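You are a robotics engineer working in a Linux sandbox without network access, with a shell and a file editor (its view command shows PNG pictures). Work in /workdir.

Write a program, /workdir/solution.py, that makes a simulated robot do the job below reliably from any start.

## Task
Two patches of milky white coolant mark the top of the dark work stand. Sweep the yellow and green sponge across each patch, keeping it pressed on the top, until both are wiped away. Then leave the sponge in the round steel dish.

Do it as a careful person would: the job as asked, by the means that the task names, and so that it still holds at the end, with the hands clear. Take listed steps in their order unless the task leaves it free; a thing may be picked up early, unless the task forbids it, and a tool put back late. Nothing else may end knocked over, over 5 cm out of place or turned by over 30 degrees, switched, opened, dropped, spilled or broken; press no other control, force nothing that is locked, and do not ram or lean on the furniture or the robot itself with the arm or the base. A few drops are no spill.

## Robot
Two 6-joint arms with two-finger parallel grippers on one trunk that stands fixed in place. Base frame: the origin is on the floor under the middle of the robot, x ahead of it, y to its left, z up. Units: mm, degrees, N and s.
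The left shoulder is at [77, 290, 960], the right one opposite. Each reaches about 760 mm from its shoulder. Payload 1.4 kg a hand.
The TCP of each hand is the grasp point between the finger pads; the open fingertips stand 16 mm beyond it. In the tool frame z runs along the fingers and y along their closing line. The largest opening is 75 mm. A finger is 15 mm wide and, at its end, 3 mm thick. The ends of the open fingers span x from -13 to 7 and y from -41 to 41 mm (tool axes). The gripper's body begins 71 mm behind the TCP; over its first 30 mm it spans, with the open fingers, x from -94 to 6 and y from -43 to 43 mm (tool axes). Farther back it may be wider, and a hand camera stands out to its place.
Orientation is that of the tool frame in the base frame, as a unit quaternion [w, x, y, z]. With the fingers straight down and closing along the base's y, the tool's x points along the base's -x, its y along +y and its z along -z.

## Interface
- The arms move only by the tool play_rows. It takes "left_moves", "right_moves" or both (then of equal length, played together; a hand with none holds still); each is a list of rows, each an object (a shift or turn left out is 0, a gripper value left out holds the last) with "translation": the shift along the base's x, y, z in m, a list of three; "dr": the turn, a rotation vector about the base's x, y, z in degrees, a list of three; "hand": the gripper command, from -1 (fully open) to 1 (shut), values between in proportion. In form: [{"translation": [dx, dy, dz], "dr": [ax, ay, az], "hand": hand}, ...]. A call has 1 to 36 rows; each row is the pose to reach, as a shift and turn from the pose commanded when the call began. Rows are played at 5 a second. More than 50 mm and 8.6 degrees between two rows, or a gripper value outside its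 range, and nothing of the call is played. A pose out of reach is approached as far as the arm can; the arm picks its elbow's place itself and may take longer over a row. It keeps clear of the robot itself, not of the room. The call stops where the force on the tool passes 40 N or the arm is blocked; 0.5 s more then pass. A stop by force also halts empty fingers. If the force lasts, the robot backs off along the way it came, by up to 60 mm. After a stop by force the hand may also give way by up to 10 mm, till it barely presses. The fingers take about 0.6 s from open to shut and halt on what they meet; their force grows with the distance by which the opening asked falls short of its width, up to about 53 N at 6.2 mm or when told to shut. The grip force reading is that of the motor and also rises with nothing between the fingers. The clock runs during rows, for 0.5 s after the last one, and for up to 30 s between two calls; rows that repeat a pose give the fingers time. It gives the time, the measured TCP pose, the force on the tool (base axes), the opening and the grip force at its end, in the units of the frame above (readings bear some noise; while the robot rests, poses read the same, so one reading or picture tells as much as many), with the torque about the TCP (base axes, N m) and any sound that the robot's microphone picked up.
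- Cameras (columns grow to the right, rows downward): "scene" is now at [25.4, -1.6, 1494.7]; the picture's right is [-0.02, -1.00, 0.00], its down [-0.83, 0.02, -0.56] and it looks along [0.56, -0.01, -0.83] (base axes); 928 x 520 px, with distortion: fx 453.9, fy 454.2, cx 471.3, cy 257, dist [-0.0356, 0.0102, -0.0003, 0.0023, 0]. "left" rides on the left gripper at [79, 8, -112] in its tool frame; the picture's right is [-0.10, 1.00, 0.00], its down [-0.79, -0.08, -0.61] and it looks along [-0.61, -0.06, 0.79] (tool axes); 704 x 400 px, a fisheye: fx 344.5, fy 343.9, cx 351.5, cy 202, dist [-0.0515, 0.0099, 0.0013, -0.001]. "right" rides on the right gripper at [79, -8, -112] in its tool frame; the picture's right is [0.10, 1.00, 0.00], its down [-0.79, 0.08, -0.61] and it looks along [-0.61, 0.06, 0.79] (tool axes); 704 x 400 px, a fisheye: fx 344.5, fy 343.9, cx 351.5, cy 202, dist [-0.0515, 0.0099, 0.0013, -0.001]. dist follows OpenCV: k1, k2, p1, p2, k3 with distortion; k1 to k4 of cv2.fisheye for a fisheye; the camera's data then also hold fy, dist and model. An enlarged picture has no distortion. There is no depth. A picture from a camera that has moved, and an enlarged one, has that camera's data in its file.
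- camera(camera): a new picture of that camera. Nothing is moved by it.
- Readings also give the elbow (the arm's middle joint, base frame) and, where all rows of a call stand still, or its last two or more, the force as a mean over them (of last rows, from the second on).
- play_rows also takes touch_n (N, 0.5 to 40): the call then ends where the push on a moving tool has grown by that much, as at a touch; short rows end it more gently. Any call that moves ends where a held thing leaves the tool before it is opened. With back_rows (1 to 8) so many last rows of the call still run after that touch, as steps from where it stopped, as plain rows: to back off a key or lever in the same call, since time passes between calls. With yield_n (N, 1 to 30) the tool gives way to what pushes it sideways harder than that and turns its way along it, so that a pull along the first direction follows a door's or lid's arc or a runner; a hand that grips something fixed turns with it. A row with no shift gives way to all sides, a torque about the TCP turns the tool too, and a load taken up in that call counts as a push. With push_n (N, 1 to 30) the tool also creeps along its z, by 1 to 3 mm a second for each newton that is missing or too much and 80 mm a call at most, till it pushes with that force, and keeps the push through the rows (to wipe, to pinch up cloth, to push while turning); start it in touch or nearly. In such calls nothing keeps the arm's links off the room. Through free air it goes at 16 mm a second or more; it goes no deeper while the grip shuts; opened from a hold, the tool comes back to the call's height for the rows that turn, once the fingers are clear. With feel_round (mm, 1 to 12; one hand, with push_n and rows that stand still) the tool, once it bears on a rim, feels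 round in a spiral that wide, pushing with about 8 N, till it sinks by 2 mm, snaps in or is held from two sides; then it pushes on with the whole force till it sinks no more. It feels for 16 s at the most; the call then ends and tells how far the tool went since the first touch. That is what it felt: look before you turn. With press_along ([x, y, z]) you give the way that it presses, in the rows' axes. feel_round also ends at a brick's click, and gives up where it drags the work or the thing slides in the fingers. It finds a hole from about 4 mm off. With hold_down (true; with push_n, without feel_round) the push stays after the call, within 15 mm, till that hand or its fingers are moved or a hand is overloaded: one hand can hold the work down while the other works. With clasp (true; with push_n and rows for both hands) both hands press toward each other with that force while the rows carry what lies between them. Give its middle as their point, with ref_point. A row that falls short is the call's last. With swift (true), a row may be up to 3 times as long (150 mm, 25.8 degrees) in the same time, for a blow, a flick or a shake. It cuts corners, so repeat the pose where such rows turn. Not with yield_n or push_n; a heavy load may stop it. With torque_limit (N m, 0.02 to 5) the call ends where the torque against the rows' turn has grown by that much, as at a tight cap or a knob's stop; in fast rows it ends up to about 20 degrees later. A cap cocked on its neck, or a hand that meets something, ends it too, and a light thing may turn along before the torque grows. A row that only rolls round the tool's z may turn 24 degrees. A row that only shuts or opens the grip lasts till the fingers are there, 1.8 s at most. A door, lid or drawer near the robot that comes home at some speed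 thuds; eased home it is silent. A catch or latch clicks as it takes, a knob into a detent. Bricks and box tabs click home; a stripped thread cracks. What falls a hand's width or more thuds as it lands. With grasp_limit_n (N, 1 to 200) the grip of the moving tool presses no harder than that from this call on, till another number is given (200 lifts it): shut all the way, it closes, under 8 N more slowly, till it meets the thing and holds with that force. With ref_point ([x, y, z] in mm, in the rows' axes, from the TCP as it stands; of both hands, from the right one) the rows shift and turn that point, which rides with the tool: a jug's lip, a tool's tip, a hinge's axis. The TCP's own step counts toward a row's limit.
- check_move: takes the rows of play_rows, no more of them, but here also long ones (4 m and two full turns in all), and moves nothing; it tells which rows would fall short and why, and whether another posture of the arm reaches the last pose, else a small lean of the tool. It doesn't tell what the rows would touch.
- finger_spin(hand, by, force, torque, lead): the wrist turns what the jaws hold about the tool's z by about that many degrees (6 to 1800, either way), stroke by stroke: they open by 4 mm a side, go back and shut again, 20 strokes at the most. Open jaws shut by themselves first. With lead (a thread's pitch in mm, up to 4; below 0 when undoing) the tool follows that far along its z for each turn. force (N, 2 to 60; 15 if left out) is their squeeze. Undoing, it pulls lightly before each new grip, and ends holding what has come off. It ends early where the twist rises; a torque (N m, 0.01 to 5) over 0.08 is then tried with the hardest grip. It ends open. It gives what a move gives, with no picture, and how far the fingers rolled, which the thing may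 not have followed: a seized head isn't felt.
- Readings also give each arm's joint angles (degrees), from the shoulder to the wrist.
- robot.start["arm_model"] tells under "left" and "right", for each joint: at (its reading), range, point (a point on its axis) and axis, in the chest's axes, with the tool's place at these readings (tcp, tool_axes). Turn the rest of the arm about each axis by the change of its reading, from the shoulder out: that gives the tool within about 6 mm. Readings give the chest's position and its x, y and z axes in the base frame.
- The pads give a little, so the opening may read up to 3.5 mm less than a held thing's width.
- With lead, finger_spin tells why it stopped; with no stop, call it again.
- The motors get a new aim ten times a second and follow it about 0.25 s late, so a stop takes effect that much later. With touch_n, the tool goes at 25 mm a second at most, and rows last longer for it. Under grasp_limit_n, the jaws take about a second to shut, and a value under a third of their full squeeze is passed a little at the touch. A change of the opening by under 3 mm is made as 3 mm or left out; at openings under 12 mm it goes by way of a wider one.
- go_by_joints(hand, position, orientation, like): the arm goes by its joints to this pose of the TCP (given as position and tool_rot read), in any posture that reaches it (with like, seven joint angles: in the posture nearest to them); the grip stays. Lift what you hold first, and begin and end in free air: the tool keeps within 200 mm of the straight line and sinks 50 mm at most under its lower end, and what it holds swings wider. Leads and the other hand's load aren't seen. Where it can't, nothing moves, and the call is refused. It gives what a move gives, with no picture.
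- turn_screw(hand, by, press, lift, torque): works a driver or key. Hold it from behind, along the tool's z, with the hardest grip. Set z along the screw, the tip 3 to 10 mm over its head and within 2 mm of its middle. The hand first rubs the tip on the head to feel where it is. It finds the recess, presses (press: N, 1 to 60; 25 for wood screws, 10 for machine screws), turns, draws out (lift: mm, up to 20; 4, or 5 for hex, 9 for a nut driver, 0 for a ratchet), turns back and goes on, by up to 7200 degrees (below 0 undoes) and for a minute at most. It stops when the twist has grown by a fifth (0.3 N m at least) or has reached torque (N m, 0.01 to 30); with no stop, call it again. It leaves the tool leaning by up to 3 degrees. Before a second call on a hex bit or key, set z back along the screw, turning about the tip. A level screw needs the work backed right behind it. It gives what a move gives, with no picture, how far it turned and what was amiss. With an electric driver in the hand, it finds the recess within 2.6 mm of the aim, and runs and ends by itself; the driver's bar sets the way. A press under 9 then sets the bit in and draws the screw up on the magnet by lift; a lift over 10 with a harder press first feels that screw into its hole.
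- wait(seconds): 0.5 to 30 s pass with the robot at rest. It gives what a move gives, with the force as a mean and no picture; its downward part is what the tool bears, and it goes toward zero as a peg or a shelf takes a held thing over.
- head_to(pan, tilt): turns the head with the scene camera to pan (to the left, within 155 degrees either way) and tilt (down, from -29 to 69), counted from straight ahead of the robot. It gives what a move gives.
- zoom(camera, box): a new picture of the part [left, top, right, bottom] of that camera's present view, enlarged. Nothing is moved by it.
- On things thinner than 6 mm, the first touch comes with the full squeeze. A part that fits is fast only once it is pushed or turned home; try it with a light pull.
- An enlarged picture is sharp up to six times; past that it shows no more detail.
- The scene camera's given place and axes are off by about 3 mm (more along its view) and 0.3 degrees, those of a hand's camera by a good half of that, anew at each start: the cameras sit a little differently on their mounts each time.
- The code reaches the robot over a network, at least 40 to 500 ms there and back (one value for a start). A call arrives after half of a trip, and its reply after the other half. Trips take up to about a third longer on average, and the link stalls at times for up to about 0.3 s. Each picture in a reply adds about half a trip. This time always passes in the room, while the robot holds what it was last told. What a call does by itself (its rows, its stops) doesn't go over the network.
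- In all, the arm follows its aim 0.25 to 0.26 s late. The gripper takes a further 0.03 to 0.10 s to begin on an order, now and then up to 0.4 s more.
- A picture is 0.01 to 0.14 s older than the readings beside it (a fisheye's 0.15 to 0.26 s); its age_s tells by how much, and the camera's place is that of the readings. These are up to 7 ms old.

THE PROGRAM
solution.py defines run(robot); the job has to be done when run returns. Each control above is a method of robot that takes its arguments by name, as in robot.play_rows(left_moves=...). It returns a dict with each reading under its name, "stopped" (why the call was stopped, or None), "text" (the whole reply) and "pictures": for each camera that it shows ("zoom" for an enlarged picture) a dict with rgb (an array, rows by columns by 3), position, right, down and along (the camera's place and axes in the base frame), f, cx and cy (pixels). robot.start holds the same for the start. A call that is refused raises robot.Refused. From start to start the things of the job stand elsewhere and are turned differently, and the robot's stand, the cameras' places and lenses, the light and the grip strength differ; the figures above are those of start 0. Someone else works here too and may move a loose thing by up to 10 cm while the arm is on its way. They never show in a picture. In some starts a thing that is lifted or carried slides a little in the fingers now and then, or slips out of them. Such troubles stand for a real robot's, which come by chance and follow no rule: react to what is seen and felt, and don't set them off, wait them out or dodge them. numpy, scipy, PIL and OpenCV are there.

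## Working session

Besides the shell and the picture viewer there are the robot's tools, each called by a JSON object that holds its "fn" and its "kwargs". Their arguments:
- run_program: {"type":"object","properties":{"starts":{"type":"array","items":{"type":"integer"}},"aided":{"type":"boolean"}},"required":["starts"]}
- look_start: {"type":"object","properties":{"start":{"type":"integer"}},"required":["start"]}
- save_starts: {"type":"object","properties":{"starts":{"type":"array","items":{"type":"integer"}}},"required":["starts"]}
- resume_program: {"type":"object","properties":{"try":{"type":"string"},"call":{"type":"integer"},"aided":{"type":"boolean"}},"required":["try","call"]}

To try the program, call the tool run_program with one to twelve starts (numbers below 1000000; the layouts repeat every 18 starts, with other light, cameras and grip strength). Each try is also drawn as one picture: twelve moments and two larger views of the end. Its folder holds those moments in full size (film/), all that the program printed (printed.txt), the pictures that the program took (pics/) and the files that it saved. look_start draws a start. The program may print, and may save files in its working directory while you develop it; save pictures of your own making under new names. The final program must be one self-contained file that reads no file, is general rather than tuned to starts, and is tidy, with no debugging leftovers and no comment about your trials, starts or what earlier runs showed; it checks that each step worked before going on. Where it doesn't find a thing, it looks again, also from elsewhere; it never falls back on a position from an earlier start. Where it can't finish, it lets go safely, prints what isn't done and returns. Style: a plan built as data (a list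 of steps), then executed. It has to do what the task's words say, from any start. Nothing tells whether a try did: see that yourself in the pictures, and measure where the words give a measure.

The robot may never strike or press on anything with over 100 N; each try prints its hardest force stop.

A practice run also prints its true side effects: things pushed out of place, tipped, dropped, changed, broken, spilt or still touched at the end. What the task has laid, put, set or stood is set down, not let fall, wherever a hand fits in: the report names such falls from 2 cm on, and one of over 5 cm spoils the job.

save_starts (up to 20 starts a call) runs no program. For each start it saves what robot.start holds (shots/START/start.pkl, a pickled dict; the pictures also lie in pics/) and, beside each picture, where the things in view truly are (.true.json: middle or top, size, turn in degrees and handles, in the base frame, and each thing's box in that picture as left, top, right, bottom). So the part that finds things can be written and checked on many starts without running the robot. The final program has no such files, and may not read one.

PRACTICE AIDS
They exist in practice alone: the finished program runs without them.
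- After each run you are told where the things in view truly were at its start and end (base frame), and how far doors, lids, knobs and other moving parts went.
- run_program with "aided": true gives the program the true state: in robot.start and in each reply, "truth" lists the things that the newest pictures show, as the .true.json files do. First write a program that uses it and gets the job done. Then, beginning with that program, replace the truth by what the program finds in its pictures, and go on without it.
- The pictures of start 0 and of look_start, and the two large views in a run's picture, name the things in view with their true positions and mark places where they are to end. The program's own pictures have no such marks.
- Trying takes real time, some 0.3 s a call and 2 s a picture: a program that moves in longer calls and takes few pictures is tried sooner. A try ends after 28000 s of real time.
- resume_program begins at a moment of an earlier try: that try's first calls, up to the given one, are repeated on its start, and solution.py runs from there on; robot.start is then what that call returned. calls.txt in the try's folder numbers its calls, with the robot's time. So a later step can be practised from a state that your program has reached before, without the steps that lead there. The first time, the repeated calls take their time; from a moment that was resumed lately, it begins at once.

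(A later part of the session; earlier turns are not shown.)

View /workdir/view/a.jpg

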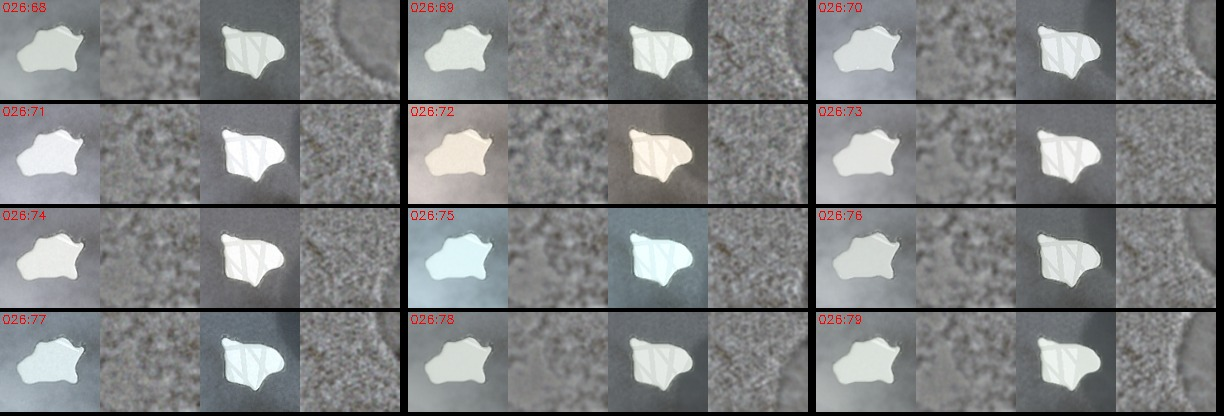

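View /workdir/runs/026_start68/film.png

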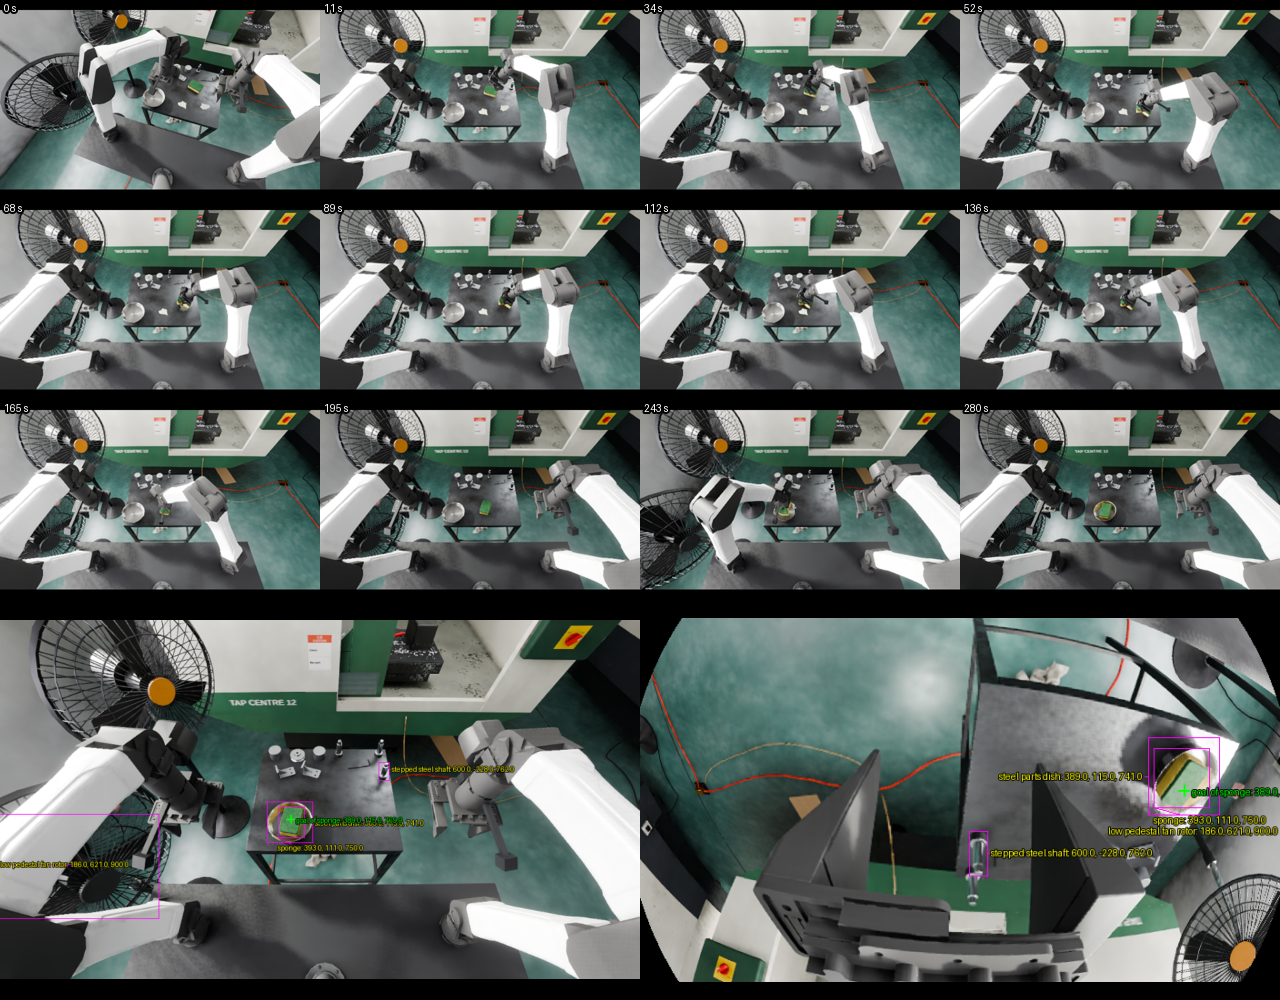

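```bash
cd /workdir && cmp solution.py dev/core.py && wc -l solution.py && cat solution.py
```

```text
1181 solution.py
"""Wipe the two coolant patches off the work stand with the sponge, then leave it in the dish.

Lengths are in mm, angles in degrees and forces in N. A pose is a 4 x 4 matrix in the base frame.
"""
from collections import namedtuple
from itertools import product

import cv2
import numpy as np
from scipy import ndimage
from scipy.optimize import least_squares
from scipy.spatial.transform import Rotation

# Sizes of the furniture and of the things of the job.
TOP = 720.0
SPONGE_LENGTH, SPONGE_WIDTH, SPONGE_HEIGHT = 95.0, 65.0, 32.0
SPONGE_CORNER, SPONGE_GREEN = 7.5, 4.0
DISH_RADIUS, DISH_HEIGHT, DISH_FLOOR = 74.0, 42.0, 15.0
TALLEST = 90

# The sponge lies flat in the dish when their middles are no farther apart than this.
WELL_INSIDE = 16.0

# The least greenness, in grey levels, of the sponge's scouring face.
GREEN = 8

# The plan view covers what the arms can reach, at one pixel a millimetre.
PLAN_ORIGIN = np.array([200.0, -360.0])
PLAN_SHAPE = (660, 720)

# Points on the outside of the gripper and of its camera, in the tool frame.
GRIPPER = np.array(
    [(x, y, -71) for x in (-94, -60, -27, 6) for y in (-58, -30, 0, 30, 58)]
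    + [(x, y, -30) for x in (-45, -20, 6) for y in (-52, 52)]
    + [(x, y, -97) for x in (64, 94) for y in (-22, 0, 22)]
    + [(x, y, -127) for x in (64, 94) for y in (-22, 0, 22)], float)
OPEN_FINGERS = np.array([(x, side * y, z) for y, z in ((40, 16), (45, -8))
                         for x in (-13, 7) for side in (-1, 1)], float)
FINGERTIP = np.array([7.0, 0.0, 16.0])
TIP_HEIGHT = 12.0
OPEN, PINCH, SHUT = -1.0, 0.2, 0.9

# Stages of the way down to a grasp, as distances from it along the fingers.
HOVER, POISED, CENTRED, ENTERED = 60.0, 42.0, 34.0, 11.0

# Elbow angles: the arm is steady down to the first one, and still of some use down to the second.
EASY_BEND, LEAST_BEND = 55.0, 30.0

UP = np.array([0.0, 0.0, 1.0])
DIRECTIONS = np.array([(np.cos(a), np.sin(a)) for a in np.radians(np.arange(0, 360, 5))])


class Trouble(Exception):
    """A step did not work out; the message says what was seen or felt."""


# ---------------------------------------------------------------------------------- geometry

def make_pose(position, rotation=np.eye(3)):
    pose = np.eye(4)
    pose[:3, :3], pose[:3, 3] = rotation, position
    return pose


def turn(vector):
    return Rotation.from_rotvec(vector, degrees=True).as_matrix()


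def turn_between(a, b):
    """The rotation vector, in base axes, that takes pose a to pose b."""
    return Rotation.from_matrix(b[:3, :3] @ a[:3, :3].T).as_rotvec(degrees=True)


def pointing_down(yaw, pitch):
    """Fingers down, leaned away from the hand's camera by pitch."""
    return turn(UP * yaw) @ turn([0, 180 - pitch, 0])


def heading(pose):
    return np.degrees(np.arctan2(-pose[0, 1], pose[1, 1]))


def shifted(pose, shift):
    return make_pose(pose[:3, 3] + shift, pose[:3, :3])


def backed_off(tool, distance):
    return shifted(tool, -distance * tool[:3, 2])


def lying_at(xy, yaw, floor=0.0):
    """The pose of the sponge as it lies flat: origin in its middle, x along its length."""
    return make_pose([xy[0], xy[1], TOP + floor + SPONGE_HEIGHT / 2], turn(UP * yaw))


def transform(poses, points):
    return points @ np.swapaxes(poses[..., :3, :3], -1, -2) + poses[..., None, :3, 3]


def path_between(a, b, step, least=0):
    """Poses along the straight way from a to b; the wrist never turns round through the back."""
    swing = heading(b) - heading(a)
    lean = turn_between(a, make_pose(b[:3, 3], turn(-UP * swing) @ b[:3, :3]))
    shift = b[:3, 3] - a[:3, 3]
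    angle = abs(swing) + np.linalg.norm(lean)
    count = int(max(np.linalg.norm(shift) / step, angle / 6, least)) + 1
    return [make_pose(a[:3, 3] + s * shift, turn(UP * s * swing) @ turn(s * lean) @ a[:3, :3])
            for s in np.arange(1, count + 1) / count]


def sponge_outline(height):
    """Points round the sponge at a height over its middle, in its own frame."""
    arc = np.radians(np.linspace(0, 90, 7))
    corner = (np.array([SPONGE_LENGTH, SPONGE_WIDTH]) / 2
              + SPONGE_CORNER * (np.c_[np.cos(arc), np.sin(arc)] - 1))
    ring = np.vstack([corner * signs for signs in product((1, -1), repeat=2)])
    return np.c_[ring, np.full(len(ring), height)]


SPONGE = np.vstack([sponge_outline(SPONGE_HEIGHT / 2), sponge_outline(-SPONGE_HEIGHT / 2)])
SPONGE_FACE = np.vstack([sponge_outline(SPONGE_HEIGHT / 2 - down) for down in (0, SPONGE_GREEN)])
SPONGE_SOLE = np.array([(x, y, -SPONGE_HEIGHT / 2)
                        for x in np.linspace(-0.5, 0.5, 7) * SPONGE_LENGTH
                        for y in np.linspace(-0.5, 0.5, 5) * SPONGE_WIDTH])


class Kinematics:
    """One arm's model, to judge many tool poses at once before any of them is tried."""

    def __init__(self, start, side):
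        model = start["arm_model"][side]
        chest = make_pose(start["chest position"], np.array(start["chest axes"]).T)
        used = np.linalg.norm(model["axis"], axis=1) > 0.5
        self.rest = np.array(model["at"])[used]
        self.limits = np.array(model["range"])[used] + [7, -7]
        self.points = transform(chest, np.array(model["point"])[used])
        self.axes = np.array(model["axis"])[used] @ chest[:3, :3].T
        self.tool = chest @ make_pose(model["tcp"], np.array(model["tool_axes"]).T)
        self.base = self.points[0, :2]

    def bearing(self, point):
        """The direction from the shoulder to a point, in the plan."""
        return np.degrees(np.arctan2(point[1] - self.base[1], point[0] - self.base[0]))

    def forward(self, angles):
        """Tool poses, and the places and axes of the joints, for rows of joint angles."""
        frames = np.tile(np.eye(4), (len(angles), 1, 1))
        places, axes = [], []
        for point, axis, change in zip(self.points, self.axes, (angles - self.rest).T):
            places.append(frames[:, :3, :3] @ point + frames[:, :3, 3])
            axes.append(frames[:, :3, :3] @ axis)
            joint = np.tile(np.eye(4), (len(angles), 1, 1))
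            joint[:, :3, :3] = turn(change[:, None] * axis)
            joint[:, :3, 3] = point - joint[:, :3, :3] @ point
            frames = frames @ joint
        return frames @ self.tool, np.stack(places, 1), np.stack(axes, 1)

    def solve(self, goals):
        """The elbow's angle for each pose, or 0 if that is not reached well inside the joints'
        ranges; and the joints' places."""
        goals = np.asarray(goals)
        angles = np.tile([20.0, 50.0, 80.0, 40.0, 90.0, 0.0], (len(goals), 1))
        for _ in range(20):
            tools, places, axes = self.forward(angles)
            twist = Rotation.from_matrix(goals[:, :3, :3] @ tools[:, :3, :3].swapaxes(1, 2))
            miss = np.c_[goals[:, :3, 3] - tools[:, :3, 3], 200 * twist.as_rotvec()]
            effect = np.dstack([np.cross(axes, tools[:, None, :3, 3] - places), 200 * axes])
            step = np.degrees(np.linalg.solve(effect @ effect.swapaxes(1, 2) + 200 * np.eye(6),
                                              effect @ miss[..., None])[..., 0])
            angles += step / np.maximum(1, np.abs(step).max(1, keepdims=True) / 25)
            angles[:, 2] = np.maximum(angles[:, 2], 20)
        angles[:, 5] = (angles[:, 5] + 180) % 360 - 180
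        inside = ((angles > self.limits[:, 0]) & (angles < self.limits[:, 1])).all(1)
        return angles[:, 2] * (inside & (np.linalg.norm(miss, axis=1) < 2)), places


# ------------------------------------------------------------------------------------ seeing

def camera_axes(picture):
    return np.column_stack([picture["right"], picture["down"], picture["along"]])


def intrinsics(picture):
    return np.array([[picture["f"], 0, picture["cx"]],
                     [0, picture.get("fy", picture["f"]), picture["cy"]], [0, 0, 1.0]])


def sight_lines(picture, points):
    """Where points lie on the camera's ideal image plane, one unit ahead of it."""
    local = (np.atleast_2d(points) - picture["position"]) @ camera_axes(picture)
    return local[:, :2] / local[:, 2:]


def fisheye_pixels(picture, points):
    return cv2.fisheye.distortPoints(sight_lines(picture, points)[:, None], intrinsics(picture),
                                     np.array(picture["dist"], float))[:, 0]


def plan_view(picture, height):
    """An enlarged scene picture redrawn as seen from above; rows run along x, columns along y."""
    corner = np.r_[PLAN_ORIGIN, TOP + height] - picture["position"]
    warp = intrinsics(picture) @ camera_axes(picture).T @ np.c_[[0, 1, 0], [1, 0, 0], corner]
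    return cv2.warpPerspective(picture["rgb"].astype(np.float32), warp, PLAN_SHAPE[::-1],
                               flags=cv2.INTER_LINEAR | cv2.WARP_INVERSE_MAP,
                               borderMode=cv2.BORDER_REPLICATE)


def plan_points(mask):
    return np.argwhere(mask) + PLAN_ORIGIN


def plan_lookup(plan, points):
    cells = np.clip(np.rint(points[..., :2] - PLAN_ORIGIN), 0, np.array(PLAN_SHAPE) - 1)
    return plan[cells[..., 0].astype(int), cells[..., 1].astype(int)]


def plan_shadow(picture, points):
    """The part of the plan view that a convex body hides from the scene camera."""
    eye = picture["position"]
    spots = eye[:2] + (points - eye)[:, :2] * (eye[2] - TOP) / (eye[2] - points[:, 2:])
    return convex_mask((spots - PLAN_ORIGIN)[:, ::-1], PLAN_SHAPE)


def grown(mask, by):
    """A mask widened by so many pixels, or narrowed if that is negative."""
    disc = cv2.getStructuringElement(cv2.MORPH_ELLIPSE, (2 * abs(by) + 1,) * 2)
    return (cv2.dilate if by > 0 else cv2.erode)(mask.astype(np.uint8), disc) > 0


def blobs(mask, least):
    count, labels, stats, _ = cv2.connectedComponentsWithStats(mask.astype(np.uint8), None, 4)
    return [labels == k for k in range(1, count) if stats[k, cv2.CC_STAT_AREA] >= least]


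def hull_points(mask):
    return cv2.convexHull(cv2.findNonZero(mask.astype(np.uint8)))


def convex_mask(pixels, shape):
    hull = cv2.convexHull(np.rint(pixels).astype(np.int32))
    return cv2.fillConvexPoly(np.zeros(shape, np.uint8), hull, 1) > 0


def gradient(image, blur=1.2):
    smooth = cv2.GaussianBlur(image, (0, 0), blur)
    return cv2.Sobel(smooth, -1, 1, 0) / 8, cv2.Sobel(smooth, -1, 0, 1) / 8


def sharpness(image):
    """The strength of crisp edges; the soft borders of shadows and glare hardly count."""
    return np.hypot(*gradient(image)) - np.hypot(*gradient(image, 4))


def greenness(rgb):
    """By how much each pixel is greener than a grey one of this camera could be; teal gives 0."""
    r, g, b = np.moveaxis(cv2.GaussianBlur(rgb.astype(np.float32), (0, 0), 1.0), 2, 0)
    excess = g - np.maximum(r, b)
    cast = np.clip(np.median(excess / (g + 25)), -0.01, 0.03)
    return (excess - (cast + 0.04) * g) * (b - r < 0.5 * (g - r))


def sponge_green(rgb):
    """The mask of the sponge's scouring face, which stays a little green even where it glares.
    Its yellow is no guide: bright light bleaches it."""
    return greenness(rgb) > GREEN


def find_sponge(picture, floor=0.0):
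    """The pose of the lying sponge in a scene picture, from the rectangle of its upper face.
    That may look smaller than it is, where the sponge leans on something."""
    green = greenness(plan_view(picture, floor + SPONGE_HEIGHT - 2))
    found = []
    for least in (GREEN, 2 * GREEN):
        for face in blobs(grown(grown(green > least, -2), 2), 2500):
            outline = hull_points(face)
            (column, row), sides, angle = cv2.minAreaRect(outline)
            excess = np.sort(sides) - [SPONGE_WIDTH, SPONGE_LENGTH]
            in_view = face[1:-1, 1:-1].sum() == face.sum()
            square = cv2.contourArea(outline) > 0.75 * np.prod(sides)
            if in_view and square and -30 < excess.min() and excess.max() < 16:
                yaw = (sides[0] > sides[1]) * 90 - angle
                pose = lying_at(PLAN_ORIGIN + [row, column], yaw, floor)
                found.append((np.abs(excess).max() + least, pose))
    return min(found, key=lambda entry: entry[0])[1] if found else None


def find_dish(picture):
    """The dish's middle in a scene picture: a circle of its rim's size that is bright inside."""
    grey = plan_view(picture, DISH_HEIGHT).mean(2)
    gx, gy = gradient(grey)
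    strength = gx ** 2 + gy ** 2 + 6 ** 2
    y, x = np.mgrid[-80:81, -80:81]
    radius = np.hypot(x, y) + 1e-6
    ring = np.exp(-0.5 * ((radius - DISH_RADIUS) / 1.5) ** 2)
    ring /= ring.sum() * radius ** 2
    rim = (cv2.filter2D((gx ** 2 - gy ** 2) / strength, -1, ring * (x ** 2 - y ** 2))
           + cv2.filter2D(2 * gx * gy / strength, -1, ring * 2 * x * y))
    rim[cv2.blur(grey, (101, 101)) < 0.9 * np.median(grey)] = 0
    best = np.unravel_index(rim.argmax(), rim.shape)
    return PLAN_ORIGIN + best if rim[best] > 0.22 else None


class Stand:
    """The stand's top as a clear scene picture shows it: bare places, patches and clutter."""

    def __init__(self, picture, dish, sponge, patches=()):
        view = plan_view(picture, 0)
        smooth = ~grown(sharpness(view).max(2) > 4, 1)
        tint = cv2.blur((view[..., 1] - view[..., 0]) / (view[..., 1] + 20), (5, 5))
        cores = blobs(grown(smooth & (tint < np.median(tint[200:450, 200:520]) + 0.06), -8), 20000)
        if not cores:
            raise Trouble("the stand's top is not in view")
        outline = cv2.boxPoints(cv2.minAreaRect(hull_points(max(cores, key=np.sum))))
        top = grown(convex_mask(outline, PLAN_SHAPE), 8)
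        self.inset = ndimage.distance_transform_edt(top)
        rim = np.array([(*(dish + DISH_RADIUS * (0.85 + 0.15 * up) * way), TOP + up * DISH_HEIGHT)
                        for way in DIRECTIONS for up in (0, 1)])
        known = plan_shadow(picture, rim) | plan_shadow(picture, transform(sponge, SPONGE))
        known = grown(known, 6)
        regions = blobs(grown(grown(smooth & top & ~known, -2), 2), 400)
        bare = max(regions, key=np.sum)
        if not patches:
            scores = np.array([self._patch_score(region, view, bare, known) for region in regions])
            patches = [grown(regions[k], 5) for k in np.argsort(-scores)[:2] if scores[k] > 1.7]
        self.patches = patches
        covered = ~bare & ~known
        for patch in patches:
            covered &= ~grown(patch, 8)
        self.clutter = self._heights(picture, grown(grown(covered, -3), 2))
        # Low marks right beside the sponge and the dish are the borders of their shadows.
        self.clutter[grown(known, 35) & (self.clutter < 50)] = 0

    @staticmethod
    def _patch_score(region, view, bare, known):
        """A patch is pale, has few inlets and is flat: bare top lies all round it."""
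        ring = grown(region, 18) & ~grown(region, 12) & ~known
        if region.sum() > 8000 or not (ring & bare).any():
            return 0
        if view[region].mean() < np.median(view[ring & bare]) + 20:
            return 0
        solidity = region.sum() / cv2.contourArea(hull_points(region))
< truncated lines 344-870 >
...  if abs(end - before) > 20:
            self.hold = self.hold._replace(end=end)
            raise Trouble("the sponge has shifted in the jaws")

    def lift(self, height):
        """Raises the held sponge until its underside is so high over the top."""
        hand = self.hold.hand
        rise = TOP + height + SPONGE_HEIGHT / 2 - self.held_pose()[2, 3]
        if rise > 4:
            hand.relax()
            hand.settle(shifted(hand.pose, UP * rise), (20, 20, 6), tries=2)

    def carry(self, place, least_height=25):
        """Carries the sponge to above a place, no higher than the things on the way demand."""
        hand, heights = self.hold.hand, self.obstacles(15)
        here = self.held_pose()
        here = lying_at(here[:2, 3], heading(here))
        for height in range(least_height, TALLEST + 30, 10):
            way = np.array(path_between(shifted(here, UP * (height - 8)),
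                                        shifted(place, UP * (height - 8)), 15))
            if (self.clear(way[2:], SPONGE_SOLE, heights).all()
                    and self.clear(way[2:] @ self.hold.grasp, GRIPPER, heights).all()):
                break
        self.lift(height)
        goal = self.tool_for(shifted(place, UP * height))
        hand.move(shifted(goal, UP * (hand.aim[2, 3] - hand.pose[2, 3])), 20)
        self.check_hold()

    def touch_down(self, place, force, deepest):
        """Lowers the sponge onto a place; returns the force reading in free air."""
        hand, goal = self.hold.hand, self.tool_for(place)
        hand.settle(shifted(goal, UP * 11), (4, 4, 3))
        return hand.lower(goal[2, 3], force, deepest)

    @staticmethod
    def let_go(hand, grasp):
        """Opens the jaws and raises them straight off the sponge, centred so as not to rub it.
        A pinch then tells if it clings between them; if so, it is put back and freed anew."""
        for _ in range(4):
            hand.grip(OPEN)
            low = hand.pose
            axes = turn(UP * heading(low))
            sponge = fit_sponge(hand.picture(), low @ np.linalg.inv(grasp), 20)
            if sponge is not None:
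                low = shifted(low, axes[:, 1] * np.clip((sponge - low)[:3, 3] @ axes[:, 1], -7, 7))
            hand.creep(shifted(low, UP * 27), axes)
            hand.move(shifted(hand.aim, UP * 20), 10)
            hand.grip(PINCH)
            if not hand.squeezing:
                hand.grip(OPEN)
                return
            hand.settle(low, (4, 4, 3))
        raise Trouble("the sponge clings between the open jaws")

    def set_down(self, place):
        self.touch_down(place, force=2.0, deepest=4)
        hold, self.hold = self.hold, None
        self.let_go(hold.hand, hold.grasp)

    def sweeps_over(self, points):
        """Strokes that carry the sponge broadside right across the points, from bare top to bare
        top: the poses at their ends, along the line that keeps farthest from other things.
        Where something stands close by, only one end of the sponge is led over the points."""
        hand = self.hold.hand
        options = []
        overruns = (SPONGE_WIDTH / 2 + 4, 12)
        for yaw, overrun, side in product(range(-120, 121, 10), overruns, (0, 1, -1)):
            axes = turn(UP * yaw)[:2, :2]
            low, high = (points @ axes).min(0), (points @ axes).max(0)
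            middle, half = (low[0] + high[0]) / 2, (high[0] - low[0]) / 2
            spread, aside = max(8, half - 22), side * max(0, SPONGE_LENGTH / 2 - half - 4)
            lanes = [[lying_at(axes @ (middle + offset, along), yaw)
                      for along in np.linspace(low[1] - overrun, high[1] + overrun, 5)]
                     for offset in ([aside] * 3 if side else [0, spread, -spread])]
            options.append((overrun / 2 - 35 * abs(side), np.array(lanes)))
        poses = np.array([lanes.reshape(-1, 4, 4) for _, lanes in options])
        tools = np.array([[self.tool_for(pose) for pose in row] for row in poses])
        bends = self.bends(hand, tools, self.obstacles(15))
        soles = transform(poses, SPONGE_SOLE)
        room = plan_lookup(ndimage.distance_transform_edt(self.obstacles(0) == 0), soles)
        room = room.min((1, 2))
        inset = plan_lookup(self.stand.inset, poses[..., :3, 3]).min(1)
        swing = np.array([abs(heading(row[0]) - heading(self.held_pose())) for row in poses])
        score = (np.minimum(room, 35) + np.minimum(inset, 55) / 2 - swing / 15
                 + np.minimum(bends, EASY_BEND + 10) / 2 + [merit for merit, _ in options])
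        score[(bends < EASY_BEND - 10) | (room < 3) | (inset < 15)] = -np.inf
        if np.isinf(score.max()):
            raise Trouble("there is no room to sweep across a patch")
        lanes = options[int(score.argmax())][1][:, (0, -1)]
        return lanes[:, np.argsort(-plan_lookup(self.stand.inset, lanes[0, :, :3, 3]))]

    def wipe(self, points):
        """Sets the sponge down beside the points and sweeps it to and fro across them, pressed."""
        hand = self.hold.hand
        self.dish_has_moved()
        for _ in range(3):
            lanes = self.sweeps_over(points)
            self.carry(lanes[0, 0])
            unloaded = self.touch_down(lanes[0, 0], force=4.5, deepest=10)
            if not self.dish_has_moved():
                break
        level, lag, presses = hand.aim[2, 3], np.zeros((2, 2)), []
        for lane, end in product((0, 1, 2, 0), (1, 0)):
            goal = self.tool_for(lanes[lane, end])
            for _ in range(2):
                aim = make_pose(np.r_[goal[:2, 3] + lag[end], level], goal[:3, :3])
                hand.move(aim, 13, rest=2)
                lag[end] = np.clip((aim - hand.pose)[:2, 3], -38, 38)
                if np.linalg.norm((goal - hand.pose)[:2, 3]) < 15:
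                    break
            if not hand.holds():
                raise Trouble("the sponge has slipped out of the jaws")
            presses.append(hand.support - unloaded)
            press, depth = np.mean(presses[-2:]), (goal - hand.pose)[2, 3]
            if press > 7 or depth > 12:
                level += 2
            elif press < 3 and depth < 9:
                level -= 2
        self.lift(25)
        self.check_hold()

    def show_patches(self):
        """Holds the sponge where the arm hides no patch; False if there is no such place."""
        hand, eye = self.hold.hand, self.scene["position"]
        places = self.free_places()
        tools = np.array([self.tool_for(shifted(place, UP * 25)) for place in places])
        joints = hand.model.solve(tools)[1]
        links = [(joints[:, a] + s * (joints[:, b] - joints[:, a]))[:, None]
                 for a, b in ((1, 2), (2, 3), (3, 5)) for s in np.linspace(0, 1, 5)]
        gripper = [transform(tools, GRIPPER), transform(places, SPONGE_SOLE) + UP * 25]
        distance = ndimage.distance_transform_edt(sum(self.patches) == 0)
        view = np.full(len(places), 35.0)
        for parts, radius in ((links, 50), (gripper, 8)):
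            points = np.concatenate(parts, 1)
            scale = (eye[2] - TOP) / (eye[2] - points[..., 2])
            shadow = eye[:2] + scale[..., None] * (points[..., :2] - eye[:2])
            view = np.minimum(view, (plan_lookup(distance, shadow) - radius * scale).min(1))
        best = int(np.argmax(view - self.efforts(places) / 20))
        if view[best] > 12:
            self.carry(places[best])
        return view[best] > 12

    def note_remains(self):
        """Looks closely at where the patches were and keeps what is left of each."""
        points = plan_points(sum(self.patches))
        picture = self.look(points.min(0) - 60, points.max(0) + 60)
        found = [remains(picture, patch) for patch in self.patches]
        self.unwiped = {number: left for number, left in enumerate(found) if len(left)}

    def meeting_place(self, taker):
        """The midst of the places where the sponge can be set down for the other hand to take."""
        found = self.best_grasp(taker, self.free_places())
        good = [] if found is None else [place for place in found[1] if abs(heading(place)) < 91]
        if not good:
            raise Trouble("there is no place that both hands reach")
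        spots = np.array([(*place[:2, 3], heading(place)) for place in good])
        return good[int(np.linalg.norm(spots - spots.mean(0), axis=1).argmin())]

    def nearest_first(self, target):
        return sorted(self.hands, key=lambda hand: np.linalg.norm(hand.model.base - target))

    def fetch(self, target):
        """Gets the sponge into a hand that can work with it at a point; the other hand helps."""
        near, far = self.nearest_first(target)
        for _ in range(6):
            if self.hold and (self.hold.hand is near or self.reaches(target)):
                return
            if self.hold:
                place = self.meeting_place(near)
                self.carry(place)
                self.set_down(place)
            self.survey()
            if not any(self.pick_up(hand) or self.draw_nearer(hand) for hand in (near, far)):
                break
        raise Trouble("the sponge lies out of reach")

    def place_in_dish(self):
        """The pose in the dish's middle that is reached with the least turn of the sponge."""
        here = heading(self.held_pose())
        places = [lying_at(self.dish, yaw)
                  for yaw in sorted(range(-90, 91, 10), key=lambda yaw: abs(yaw - here))]
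        tools = [[self.tool_for(shifted(place, UP * up)) for up in (DISH_FLOOR, 70)]
                 for place in places]
        best = self.easiest(self.hold.hand, tools, self.obstacles(12))
        if best is None:
            raise Trouble("the dish cannot be reached with this grasp")
        return places[best]

    def lower_into_dish(self):
        """Brings the held sponge over the dish, following it if it is moved, and sets it down."""
        for _ in range(4):
            place = self.place_in_dish()
            self.carry(place, int(DISH_HEIGHT) + 18)
            self.hold.hand.settle(self.tool_for(shifted(place, UP * (DISH_HEIGHT + 10))), (3, 3, 5))
            if not self.dish_has_moved():
                return self.set_down(shifted(place, UP * DISH_FLOOR))
        raise Trouble("the dish does not stay in its place")

    def off_dish(self):
        """How far from the dish's middle a new survey finds the sponge."""
        self.survey()
        return np.linalg.norm(self.sponge[:2, 3] - self.dish)

    def push_off_rim(self):
        """Passes the fingertips just over the dish's rim, so that a sponge caught on it slides
        down: into the dish if that is nearer, else onto the top."""
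        sponge = find_sponge(self.look(), DISH_HEIGHT - 12)
        middle = (self.sponge if sponge is None else sponge)[:2, 3]
        distance = np.linalg.norm(middle - self.dish)
        outward = (middle - self.dish) / distance
        inside = distance < DISH_RADIUS + 10
        radii = (distance + 72, 25) if inside else (distance - 72, DISH_RADIUS + 25)
        tips = [np.r_[self.dish + radius * outward, TOP + DISH_HEIGHT + 12] for radius in radii]
        for hand in self.nearest_first(self.dish):
            leans = [pointing_down(hand.model.bearing(self.dish), pitch) for pitch in (10, 25, 40)]
            tools = [[make_pose(tip - lean @ FINGERTIP, lean) for tip in tips] for lean in leans]
            best = self.easiest(hand, tools, self.obstacles(10))
            if best is not None:
                first, last = tools[best]
                self.approach(hand, shifted(first, UP * 35))
                hand.grip(SHUT)
                for tool in [first] + path_between(first, last, 15):
                    hand.settle(tool, (4, 4, 3))
                hand.move(shifted(hand.aim, UP * 50), 10)
                hand.grip(OPEN)
                return

    def recover(self):
        """Sets a held sponge down on a free place, opens the jaws and clears the hands."""
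        if self.hold and self.hold.hand.holds():
            places = self.free_places()
            place = places[int(self.efforts(places).argmin())]
            self.carry(place)
            self.set_down(place)
        self.hold = None
        for hand in self.hands:
            if hand.pose[2, 3] < TOP + 55:
                self.let_go(hand, GRASPS[0])
            elif hand.reading("finger_gap") < 70:
                hand.grip(OPEN)
            hand.park()

    # The steps of the plan. Each first sees to what it needs, so it can be begun again.

    def find_things(self):
        self.survey()
        self.unwiped = {number: plan_points(grown(patch, 3))
                        for number, patch in enumerate(self.patches)}

    def wipe_patch(self, number):
        self.fetch(self.unwiped[number].mean(0))
        self.wipe(self.unwiped[number])
        del self.unwiped[number]

    def wipe_remains(self):
        for _ in range(3):
            for number in list(self.unwiped):
                self.wipe_patch(number)
            if not (self.hold and self.show_patches()):
                self.recover()
            self.note_remains()
            if not self.unwiped:
                return
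        raise Trouble("coolant is still seen on the top")

    def put_sponge_in_dish(self):
        if not self.hold and WELL_INSIDE < self.off_dish() < DISH_RADIUS + 70:
            self.push_off_rim()
        if self.hold or self.off_dish() > DISH_RADIUS:
            self.fetch(self.dish)
            self.lower_into_dish()
        if self.off_dish() > WELL_INSIDE:
            raise Trouble("the sponge does not lie in the dish")


Step = namedtuple("Step", "aim action arguments attempts")

PLAN = [
    Step("find the patches, the sponge and the dish", Job.find_things, (), 2),
    Step("wipe the right patch", Job.wipe_patch, (0,), 8),
    Step("wipe the left patch", Job.wipe_patch, (1,), 8),
    Step("make sure that no coolant is left", Job.wipe_remains, (), 4),
    Step("leave the sponge in the dish", Job.put_sponge_in_dish, (), 8),
]
RECOVERY = Step("let go and clear the hands", Job.recover, (), 3)


def attempt(job, step):
    """Runs a step's action once and tells whether it worked."""
    try:
        step.action(job, *step.arguments)
    except Trouble as trouble:
        print(f"Trying to {step.aim}: {trouble}.")
        return False
    return True


def carry_out(job, step):
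    """Tries a step until it works, clearing the hands after each failure; False if it does not."""
    for _ in range(step.attempts):
        if attempt(job, step):
            return True
        if step is not RECOVERY:
            carry_out(job, RECOVERY)
    return False


def run(robot):
    job = Job(robot)
    for index, step in enumerate(PLAN):
        if not carry_out(job, step):
            print("Not done: " + "; ".join(left.aim for left in PLAN[index:]) + ".")
            return
    print("Done: both patches are wiped away and the sponge lies in the dish.")
```

{"fn": "run_program", "kwargs": {"starts": [80,81,82,83,84,85,104729,250007,377771,512346,731113,999331]}}

```text
start 80: the program ran to its end; ended at 306 s after 216 calls; force stops 0; side effects: none; picture: runs/027_start80/film.png
truly, at the start (base frame, mm): sponge middle [512.0, 11.0, 736.0]; steel parts dish middle [400.0, 232.0, 741.0], turned 38.0 degrees; stepped steel shaft middle [600.0, -178.0, 762.0], turned 120.0 degrees; hex key middle [665.0, -90.0, 722.0], turned -80.0 degrees; cast angle bracket middle [619.0, 201.0, 742.0], turned -69.0 degrees; cast angle bracket middle [621.0, 101.0, 742.0], turned -108.0 degrees; dark work stand middle [525.0, 50.0, 360.0], turned -90.0 degrees
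truly, at the end (base frame, mm): sponge middle [402.0, 230.0, 750.0]; steel parts dish middle [400.0, 232.0, 741.0], turned 38.0 degrees; low pedestal fan rotor middle [186.0, 671.0, 900.0], turned to 0.0 degrees (shut 0.0, open 360.0); stepped steel shaft middle [600.0, -178.0, 762.0], turned 120.0 degrees
truly, parts that move: low pedestal fan rotor turns from 0 (shut) to 360 (open) degrees: 0 at the start, 0 to 0 on the way, 0 at the end
Done: both patches are wiped away and the sponge lies in the dish.

start 81: the program ran to its end; ended at 316 s after 210 calls; force stops 0; side effects: none; picture: runs/027_start81/film.png
truly, at the start (base frame, mm): sponge middle [643.0, -162.0, 736.0]; steel parts dish middle [538.0, 132.0, 741.0], turned -88.0 degrees; stepped steel shaft middle [650.0, -278.0, 762.0], turned 120.0 degrees; hex key middle [715.0, -190.0, 722.0], turned -80.0 degrees; cast angle bracket middle [671.0, 1.0, 742.0], turned -108.0 degrees; dark work stand middle [575.0, -50.0, 360.0], turned -90.0 degrees
truly, at the end (base frame, mm): sponge middle [546.0, 130.0, 750.0]; steel parts dish middle [538.0, 132.0, 741.0], turned -88.0 degrees; low pedestal fan rotor middle [236.0, 571.0, 900.0], turned to 0.0 degrees (shut 0.0, open 360.0)
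truly, parts that move: low pedestal fan rotor turns from 0 (shut) to 360 (open) degrees: 0 at the start, 0 to 0 on the way, 0 at the end
Done: both patches are wiped away and the sponge lies in the dish.

start 82: the program ran to its end; ended at 699 s after 538 calls; force stops 0; side effects: none; picture: runs/027_start82/film.png
truly, at the start (base frame, mm): sponge middle [618.0, -3.0, 736.0]; steel parts dish middle [469.0, 242.0, 741.0], turned -177.0 degrees
truly, at the end (base frame, mm): sponge middle [472.0, 238.0, 750.0]; steel parts dish middle [469.0, 242.0, 741.0], turned -177.0 degrees; low pedestal fan rotor middle [236.0, 671.0, 900.0], turned to 0.0 degrees (shut 0.0, open 360.0)
truly, parts that move: low pedestal fan rotor turns from 0 (shut) to 360 (open) degrees: 0 at the start, 0 to 0 on the way, 0 at the end
Trying to make sure that no coolant is left: coolant is still seen on the top.
Trying to make sure that no coolant is left: coolant is still seen on the top.
Done: both patches are wiped away and the sponge lies in the dish.

start 83: the program ran to its end; ended at 377 s after 303 calls; force stops 0; side effects: none; picture: runs/027_start83/film.png
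truly, at the start (base frame, mm): sponge middle [619.0, -113.0, 736.0]; steel parts dish middle [442.0, 103.0, 741.0], turned -111.0 degrees; stepped steel shaft middle [650.0, -278.0, 762.0], turned 120.0 degrees; cast angle bracket middle [669.0, 101.0, 742.0], turned -69.0 degrees
truly, at the end (base frame, mm): sponge middle [442.0, 95.0, 750.0]; steel parts dish middle [442.0, 103.0, 741.0], turned -111.0 degrees; low pedestal fan rotor middle [236.0, 571.0, 900.0], turned to 0.0 degrees (shut 0.0, open 360.0)
truly, parts that move: low pedestal fan rotor turns from 0 (shut) to 360 (open) degrees: 0 at the start, 0 to 0 on the way, 0 at the end
Trying to wipe the left patch: the right arm stopped in row 2 (right hand): the held thing left the tool; the commanded pose is now the measured one.
Done: both patches are wiped away and the sponge lies in the dish.

start 84: the program ran to its end; ended at 279 s after 221 calls; force stops 0; side effects: none; picture: runs/027_start84/film.png
truly, at the start (base frame, mm): sponge middle [627.0, -41.0, 736.0]; steel parts dish middle [453.0, 172.0, 741.0], turned 105.0 degrees; stepped steel shaft middle [650.0, -228.0, 762.0], turned 120.0 degrees; hex key middle [715.0, -140.0, 722.0], turned -80.0 degrees; cast angle bracket middle [671.0, 51.0, 742.0], turned -108.0 degrees; dark work stand middle [575.0, 0.0, 360.0], turned -90.0 degrees; cast angle bracket middle [669.0, 151.0, 742.0], turned -69.0 degrees; stepped steel shaft middle [765.0, -225.0, 762.0], turned -90.0 degrees
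truly, at the end (base frame, mm): sponge middle [461.0, 175.0, 750.0]; steel parts dish middle [453.0, 172.0, 741.0], turned 105.0 degrees; low pedestal fan rotor middle [236.0, 621.0, 900.0], turned to 0.0 degrees (shut 0.0, open 360.0)
truly, parts that move: low pedestal fan rotor turns from 0 (shut) to 360 (open) degrees: 0 at the start, 0 to 0 on the way, 0 at the end
Done: both patches are wiped away and the sponge lies in the dish.

start 85: the program ran to its end; ended at 332 s after 211 calls; force stops 0; side effects: none; picture: runs/027_start85/film.png
truly, at the start (base frame, mm): sponge middle [567.0, -109.0, 736.0]; steel parts dish middle [464.0, 173.0, 741.0], turned 150.0 degrees; cast angle bracket middle [619.0, 151.0, 742.0], turned -69.0 degrees; cast angle bracket middle [621.0, 51.0, 742.0], turned -108.0 degrees; round aluminium billet middle [710.0, 200.0, 740.0], turned 30.0 degrees; turned pulley middle [705.0, 110.0, 733.0], turned 0.0 degrees; dark work stand middle [525.0, 0.0, 360.0], turned -90.0 degrees; stepped steel shaft middle [600.0, -228.0, 762.0], turned 120.0 degrees; round aluminium billet middle [705.0, 20.0, 740.0], turned -30.0 degrees; stepped steel shaft middle [715.0, -60.0, 762.0], turned -60.0 degrees
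truly, at the end (base frame, mm): sponge middle [466.0, 165.0, 750.0]; steel parts dish middle [464.0, 173.0, 741.0], turned 150.0 degrees; low pedestal fan rotor middle [186.0, 621.0, 900.0], turned to 0.0 degrees (shut 0.0, open 360.0); stepped steel shaft middle [600.0, -228.0, 762.0], turned 120.0 degrees
truly, parts that move: low pedestal fan rotor turns from 0 (shut) to 360 (open) degrees: 0 at the start, 0 to 0 on the way, 0 at the end
Done: both patches are wiped away and the sponge lies in the dish.

start 104729: the program ran to its end; ended at 184 s after 126 calls; force stops 0; side effects: none; picture: runs/027_start104729/film.png
truly, at the start (base frame, mm): sponge middle [475.0, -3.0, 736.0]; steel parts dish middle [322.0, 158.0, 741.0], turned 67.0 degrees; stepped steel shaft middle [550.0, -228.0, 762.0], turned 120.0 degrees; cast angle bracket middle [569.0, 151.0, 742.0], turned -69.0 degrees; hex key middle [615.0, -140.0, 722.0], turned -80.0 degrees; cast angle bracket middle [571.0, 51.0, 742.0], turned -108.0 degrees; stepped steel shaft middle [665.0, -60.0, 762.0], turned -60.0 degrees; stepped steel shaft middle [665.0, -225.0, 762.0], turned -90.0 degrees; dark work stand middle [475.0, 0.0, 360.0], turned -90.0 degrees; round aluminium billet middle [655.0, 20.0, 740.0], turned -30.0 degrees; turned pulley middle [655.0, 110.0, 733.0], turned 0.0 degrees; round aluminium billet middle [660.0, 200.0, 740.0], turned 30.0 degrees
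truly, at the end (base frame, mm): sponge middle [324.0, 156.0, 750.0]; steel parts dish middle [322.0, 158.0, 741.0], turned 67.0 degrees; low pedestal fan rotor middle [136.0, 621.0, 900.0], turned to 0.0 degrees (shut 0.0, open 360.0); stepped steel shaft middle [550.0, -228.0, 762.0], turned 120.0 degrees; cast angle bracket middle [569.0, 151.0, 742.0], turned -69.0 degrees
truly, parts that move: low pedestal fan rotor turns from 0 (shut) to 360 (open) degrees: 0 at the start, 0 to 0 on the way, 0 at the end
Done: both patches are wiped away and the sponge lies in the dish.

start 250007: the program ran to its end; ended at 163 s after 123 calls; force stops 0; side effects: none; picture: runs/027_start250007/film.png
truly, at the start (base frame, mm): sponge middle [475.0, -3.0, 736.0]; steel parts dish middle [322.0, 158.0, 741.0], turned 67.0 degrees; stepped steel shaft middle [550.0, -228.0, 762.0], turned 120.0 degrees; hex key middle [615.0, -140.0, 722.0], turned -80.0 degrees; stepped steel shaft middle [665.0, -225.0, 762.0], turned -90.0 degrees; stepped steel shaft middle [665.0, -60.0, 762.0], turned -60.0 degrees; cast angle bracket middle [571.0, 51.0, 742.0], turned -108.0 degrees; dark work stand middle [475.0, 0.0, 360.0], turned -90.0 degrees; round aluminium billet middle [655.0, 20.0, 740.0], turned -30.0 degrees; cast angle bracket middle [569.0, 151.0, 742.0], turned -69.0 degrees; turned pulley middle [655.0, 110.0, 733.0], turned 0.0 degrees
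truly, at the end (base frame, mm): sponge middle [328.0, 154.0, 750.0]; steel parts dish middle [322.0, 158.0, 741.0], turned 67.0 degrees; low pedestal fan rotor middle [136.0, 621.0, 900.0], turned to 0.0 degrees (shut 0.0, open 360.0); stepped steel shaft middle [550.0, -228.0, 762.0], turned 120.0 degrees; cast angle bracket middle [569.0, 151.0, 742.0], turned -69.0 degrees
truly, parts that move: low pedestal fan rotor turns from 0 (shut) to 360 (open) degrees: 0 at the start, 0 to 0 on the way, 0 at the end
Done: both patches are wiped away and the sponge lies in the dish.

start 377771: the program ran to its end; ended at 167 s after 127 calls; force stops 0; side effects: none; picture: runs/027_start377771/film.png
truly, at the start (base frame, mm): sponge middle [475.0, -3.0, 736.0]; steel parts dish middle [322.0, 158.0, 741.0], turned 67.0 degrees; stepped steel shaft middle [550.0, -228.0, 762.0], turned 120.0 degrees; hex key middle [615.0, -140.0, 722.0], turned -80.0 degrees; cast angle bracket middle [571.0, 51.0, 742.0], turned -108.0 degrees; stepped steel shaft middle [665.0, -60.0, 762.0], turned -60.0 degrees; stepped steel shaft middle [665.0, -225.0, 762.0], turned -90.0 degrees; dark work stand middle [475.0, 0.0, 360.0], turned -90.0 degrees; cast angle bracket middle [569.0, 151.0, 742.0], turned -69.0 degrees; round aluminium billet middle [655.0, 20.0, 740.0], turned -30.0 degrees; turned pulley middle [655.0, 110.0, 733.0], turned 0.0 degrees; round aluminium billet middle [660.0, 200.0, 740.0], turned 30.0 degrees
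truly, at the end (base frame, mm): sponge middle [320.0, 158.0, 750.0]; steel parts dish middle [322.0, 158.0, 741.0], turned 67.0 degrees; low pedestal fan rotor middle [136.0, 621.0, 900.0], turned to 0.0 degrees (shut 0.0, open 360.0); stepped steel shaft middle [550.0, -228.0, 762.0], turned 120.0 degrees; cast angle bracket middle [569.0, 151.0, 742.0], turned -69.0 degrees
truly, parts that move: low pedestal fan rotor turns from 0 (shut) to 360 (open) degrees: 0 at the start, 0 to 0 on the way, 0 at the end
Done: both patches are wiped away and the sponge lies in the dish.

start 512346: the program ran to its end; ended at 291 s after 216 calls; force stops 0; side effects: none; picture: runs/027_start512346/film.png
truly, at the start (base frame, mm): sponge middle [627.0, -41.0, 736.0]; steel parts dish middle [453.0, 172.0, 741.0], turned 105.0 degrees; stepped steel shaft middle [650.0, -228.0, 762.0], turned 120.0 degrees; cast angle bracket middle [669.0, 151.0, 742.0], turned -69.0 degrees; cast angle bracket middle [671.0, 51.0, 742.0], turned -108.0 degrees
truly, at the end (base frame, mm): sponge middle [461.0, 176.0, 750.0]; steel parts dish middle [453.0, 172.0, 741.0], turned 105.0 degrees; low pedestal fan rotor middle [236.0, 621.0, 900.0], turned to 0.0 degrees (shut 0.0, open 360.0)
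truly, parts that move: low pedestal fan rotor turns from 0 (shut) to 360 (open) degrees: 0 at the start, 0 to 0 on the way, 0 at the end
Done: both patches are wiped away and the sponge lies in the dish.

start 731113: the program ran to its end; ended at 314 s after 222 calls; force stops 0; side effects: none; picture: runs/027_start731113/film.png
truly, at the start (base frame, mm): sponge middle [558.0, -28.0, 736.0]; steel parts dish middle [426.0, 194.0, 741.0], turned 176.0 degrees; stepped steel shaft middle [600.0, -178.0, 762.0], turned 120.0 degrees; cast angle bracket middle [619.0, 201.0, 742.0], turned -69.0 degrees; cast angle bracket middle [621.0, 101.0, 742.0], turned -108.0 degrees; hex key middle [665.0, -90.0, 722.0], turned -80.0 degrees
truly, at the end (base frame, mm): sponge middle [429.0, 186.0, 750.0]; steel parts dish middle [426.0, 194.0, 741.0], turned 176.0 degrees; low pedestal fan rotor middle [186.0, 671.0, 900.0], turned to 0.0 degrees (shut 0.0, open 360.0); stepped steel shaft middle [600.0, -178.0, 762.0], turned 120.0 degrees
truly, parts that move: low pedestal fan rotor turns from 0 (shut) to 360 (open) degrees: 0 at the start, 0 to 0 on the way, 0 at the end
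Done: both patches are wiped away and the sponge lies in the dish.

start 999331: the program ran to its end; ended at 282 s after 215 calls; force stops 0; side effects: none; picture: runs/027_start999331/film.png
truly, at the start (base frame, mm): sponge middle [558.0, -28.0, 736.0]; steel parts dish middle [426.0, 194.0, 741.0], turned 176.0 degrees; stepped steel shaft middle [600.0, -178.0, 762.0], turned 120.0 degrees; cast angle bracket middle [619.0, 201.0, 742.0], turned -69.0 degrees; cast angle bracket middle [621.0, 101.0, 742.0], turned -108.0 degrees; hex key middle [665.0, -90.0, 722.0], turned -80.0 degrees; dark work stand middle [525.0, 50.0, 360.0], turned -90.0 degrees
truly, at the end (base frame, mm): sponge middle [431.0, 187.0, 750.0]; steel parts dish middle [426.0, 194.0, 741.0], turned 176.0 degrees; low pedestal fan rotor middle [186.0, 671.0, 900.0], turned to 0.0 degrees (shut 0.0, open 360.0); stepped steel shaft middle [600.0, -178.0, 762.0], turned 120.0 degrees
truly, parts that move: low pedestal fan rotor turns from 0 (shut) to 360 (open) degrees: 0 at the start, 0 to 0 on the way, 0 at the end
Done: both patches are wiped away and the sponge lies in the dish.
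```

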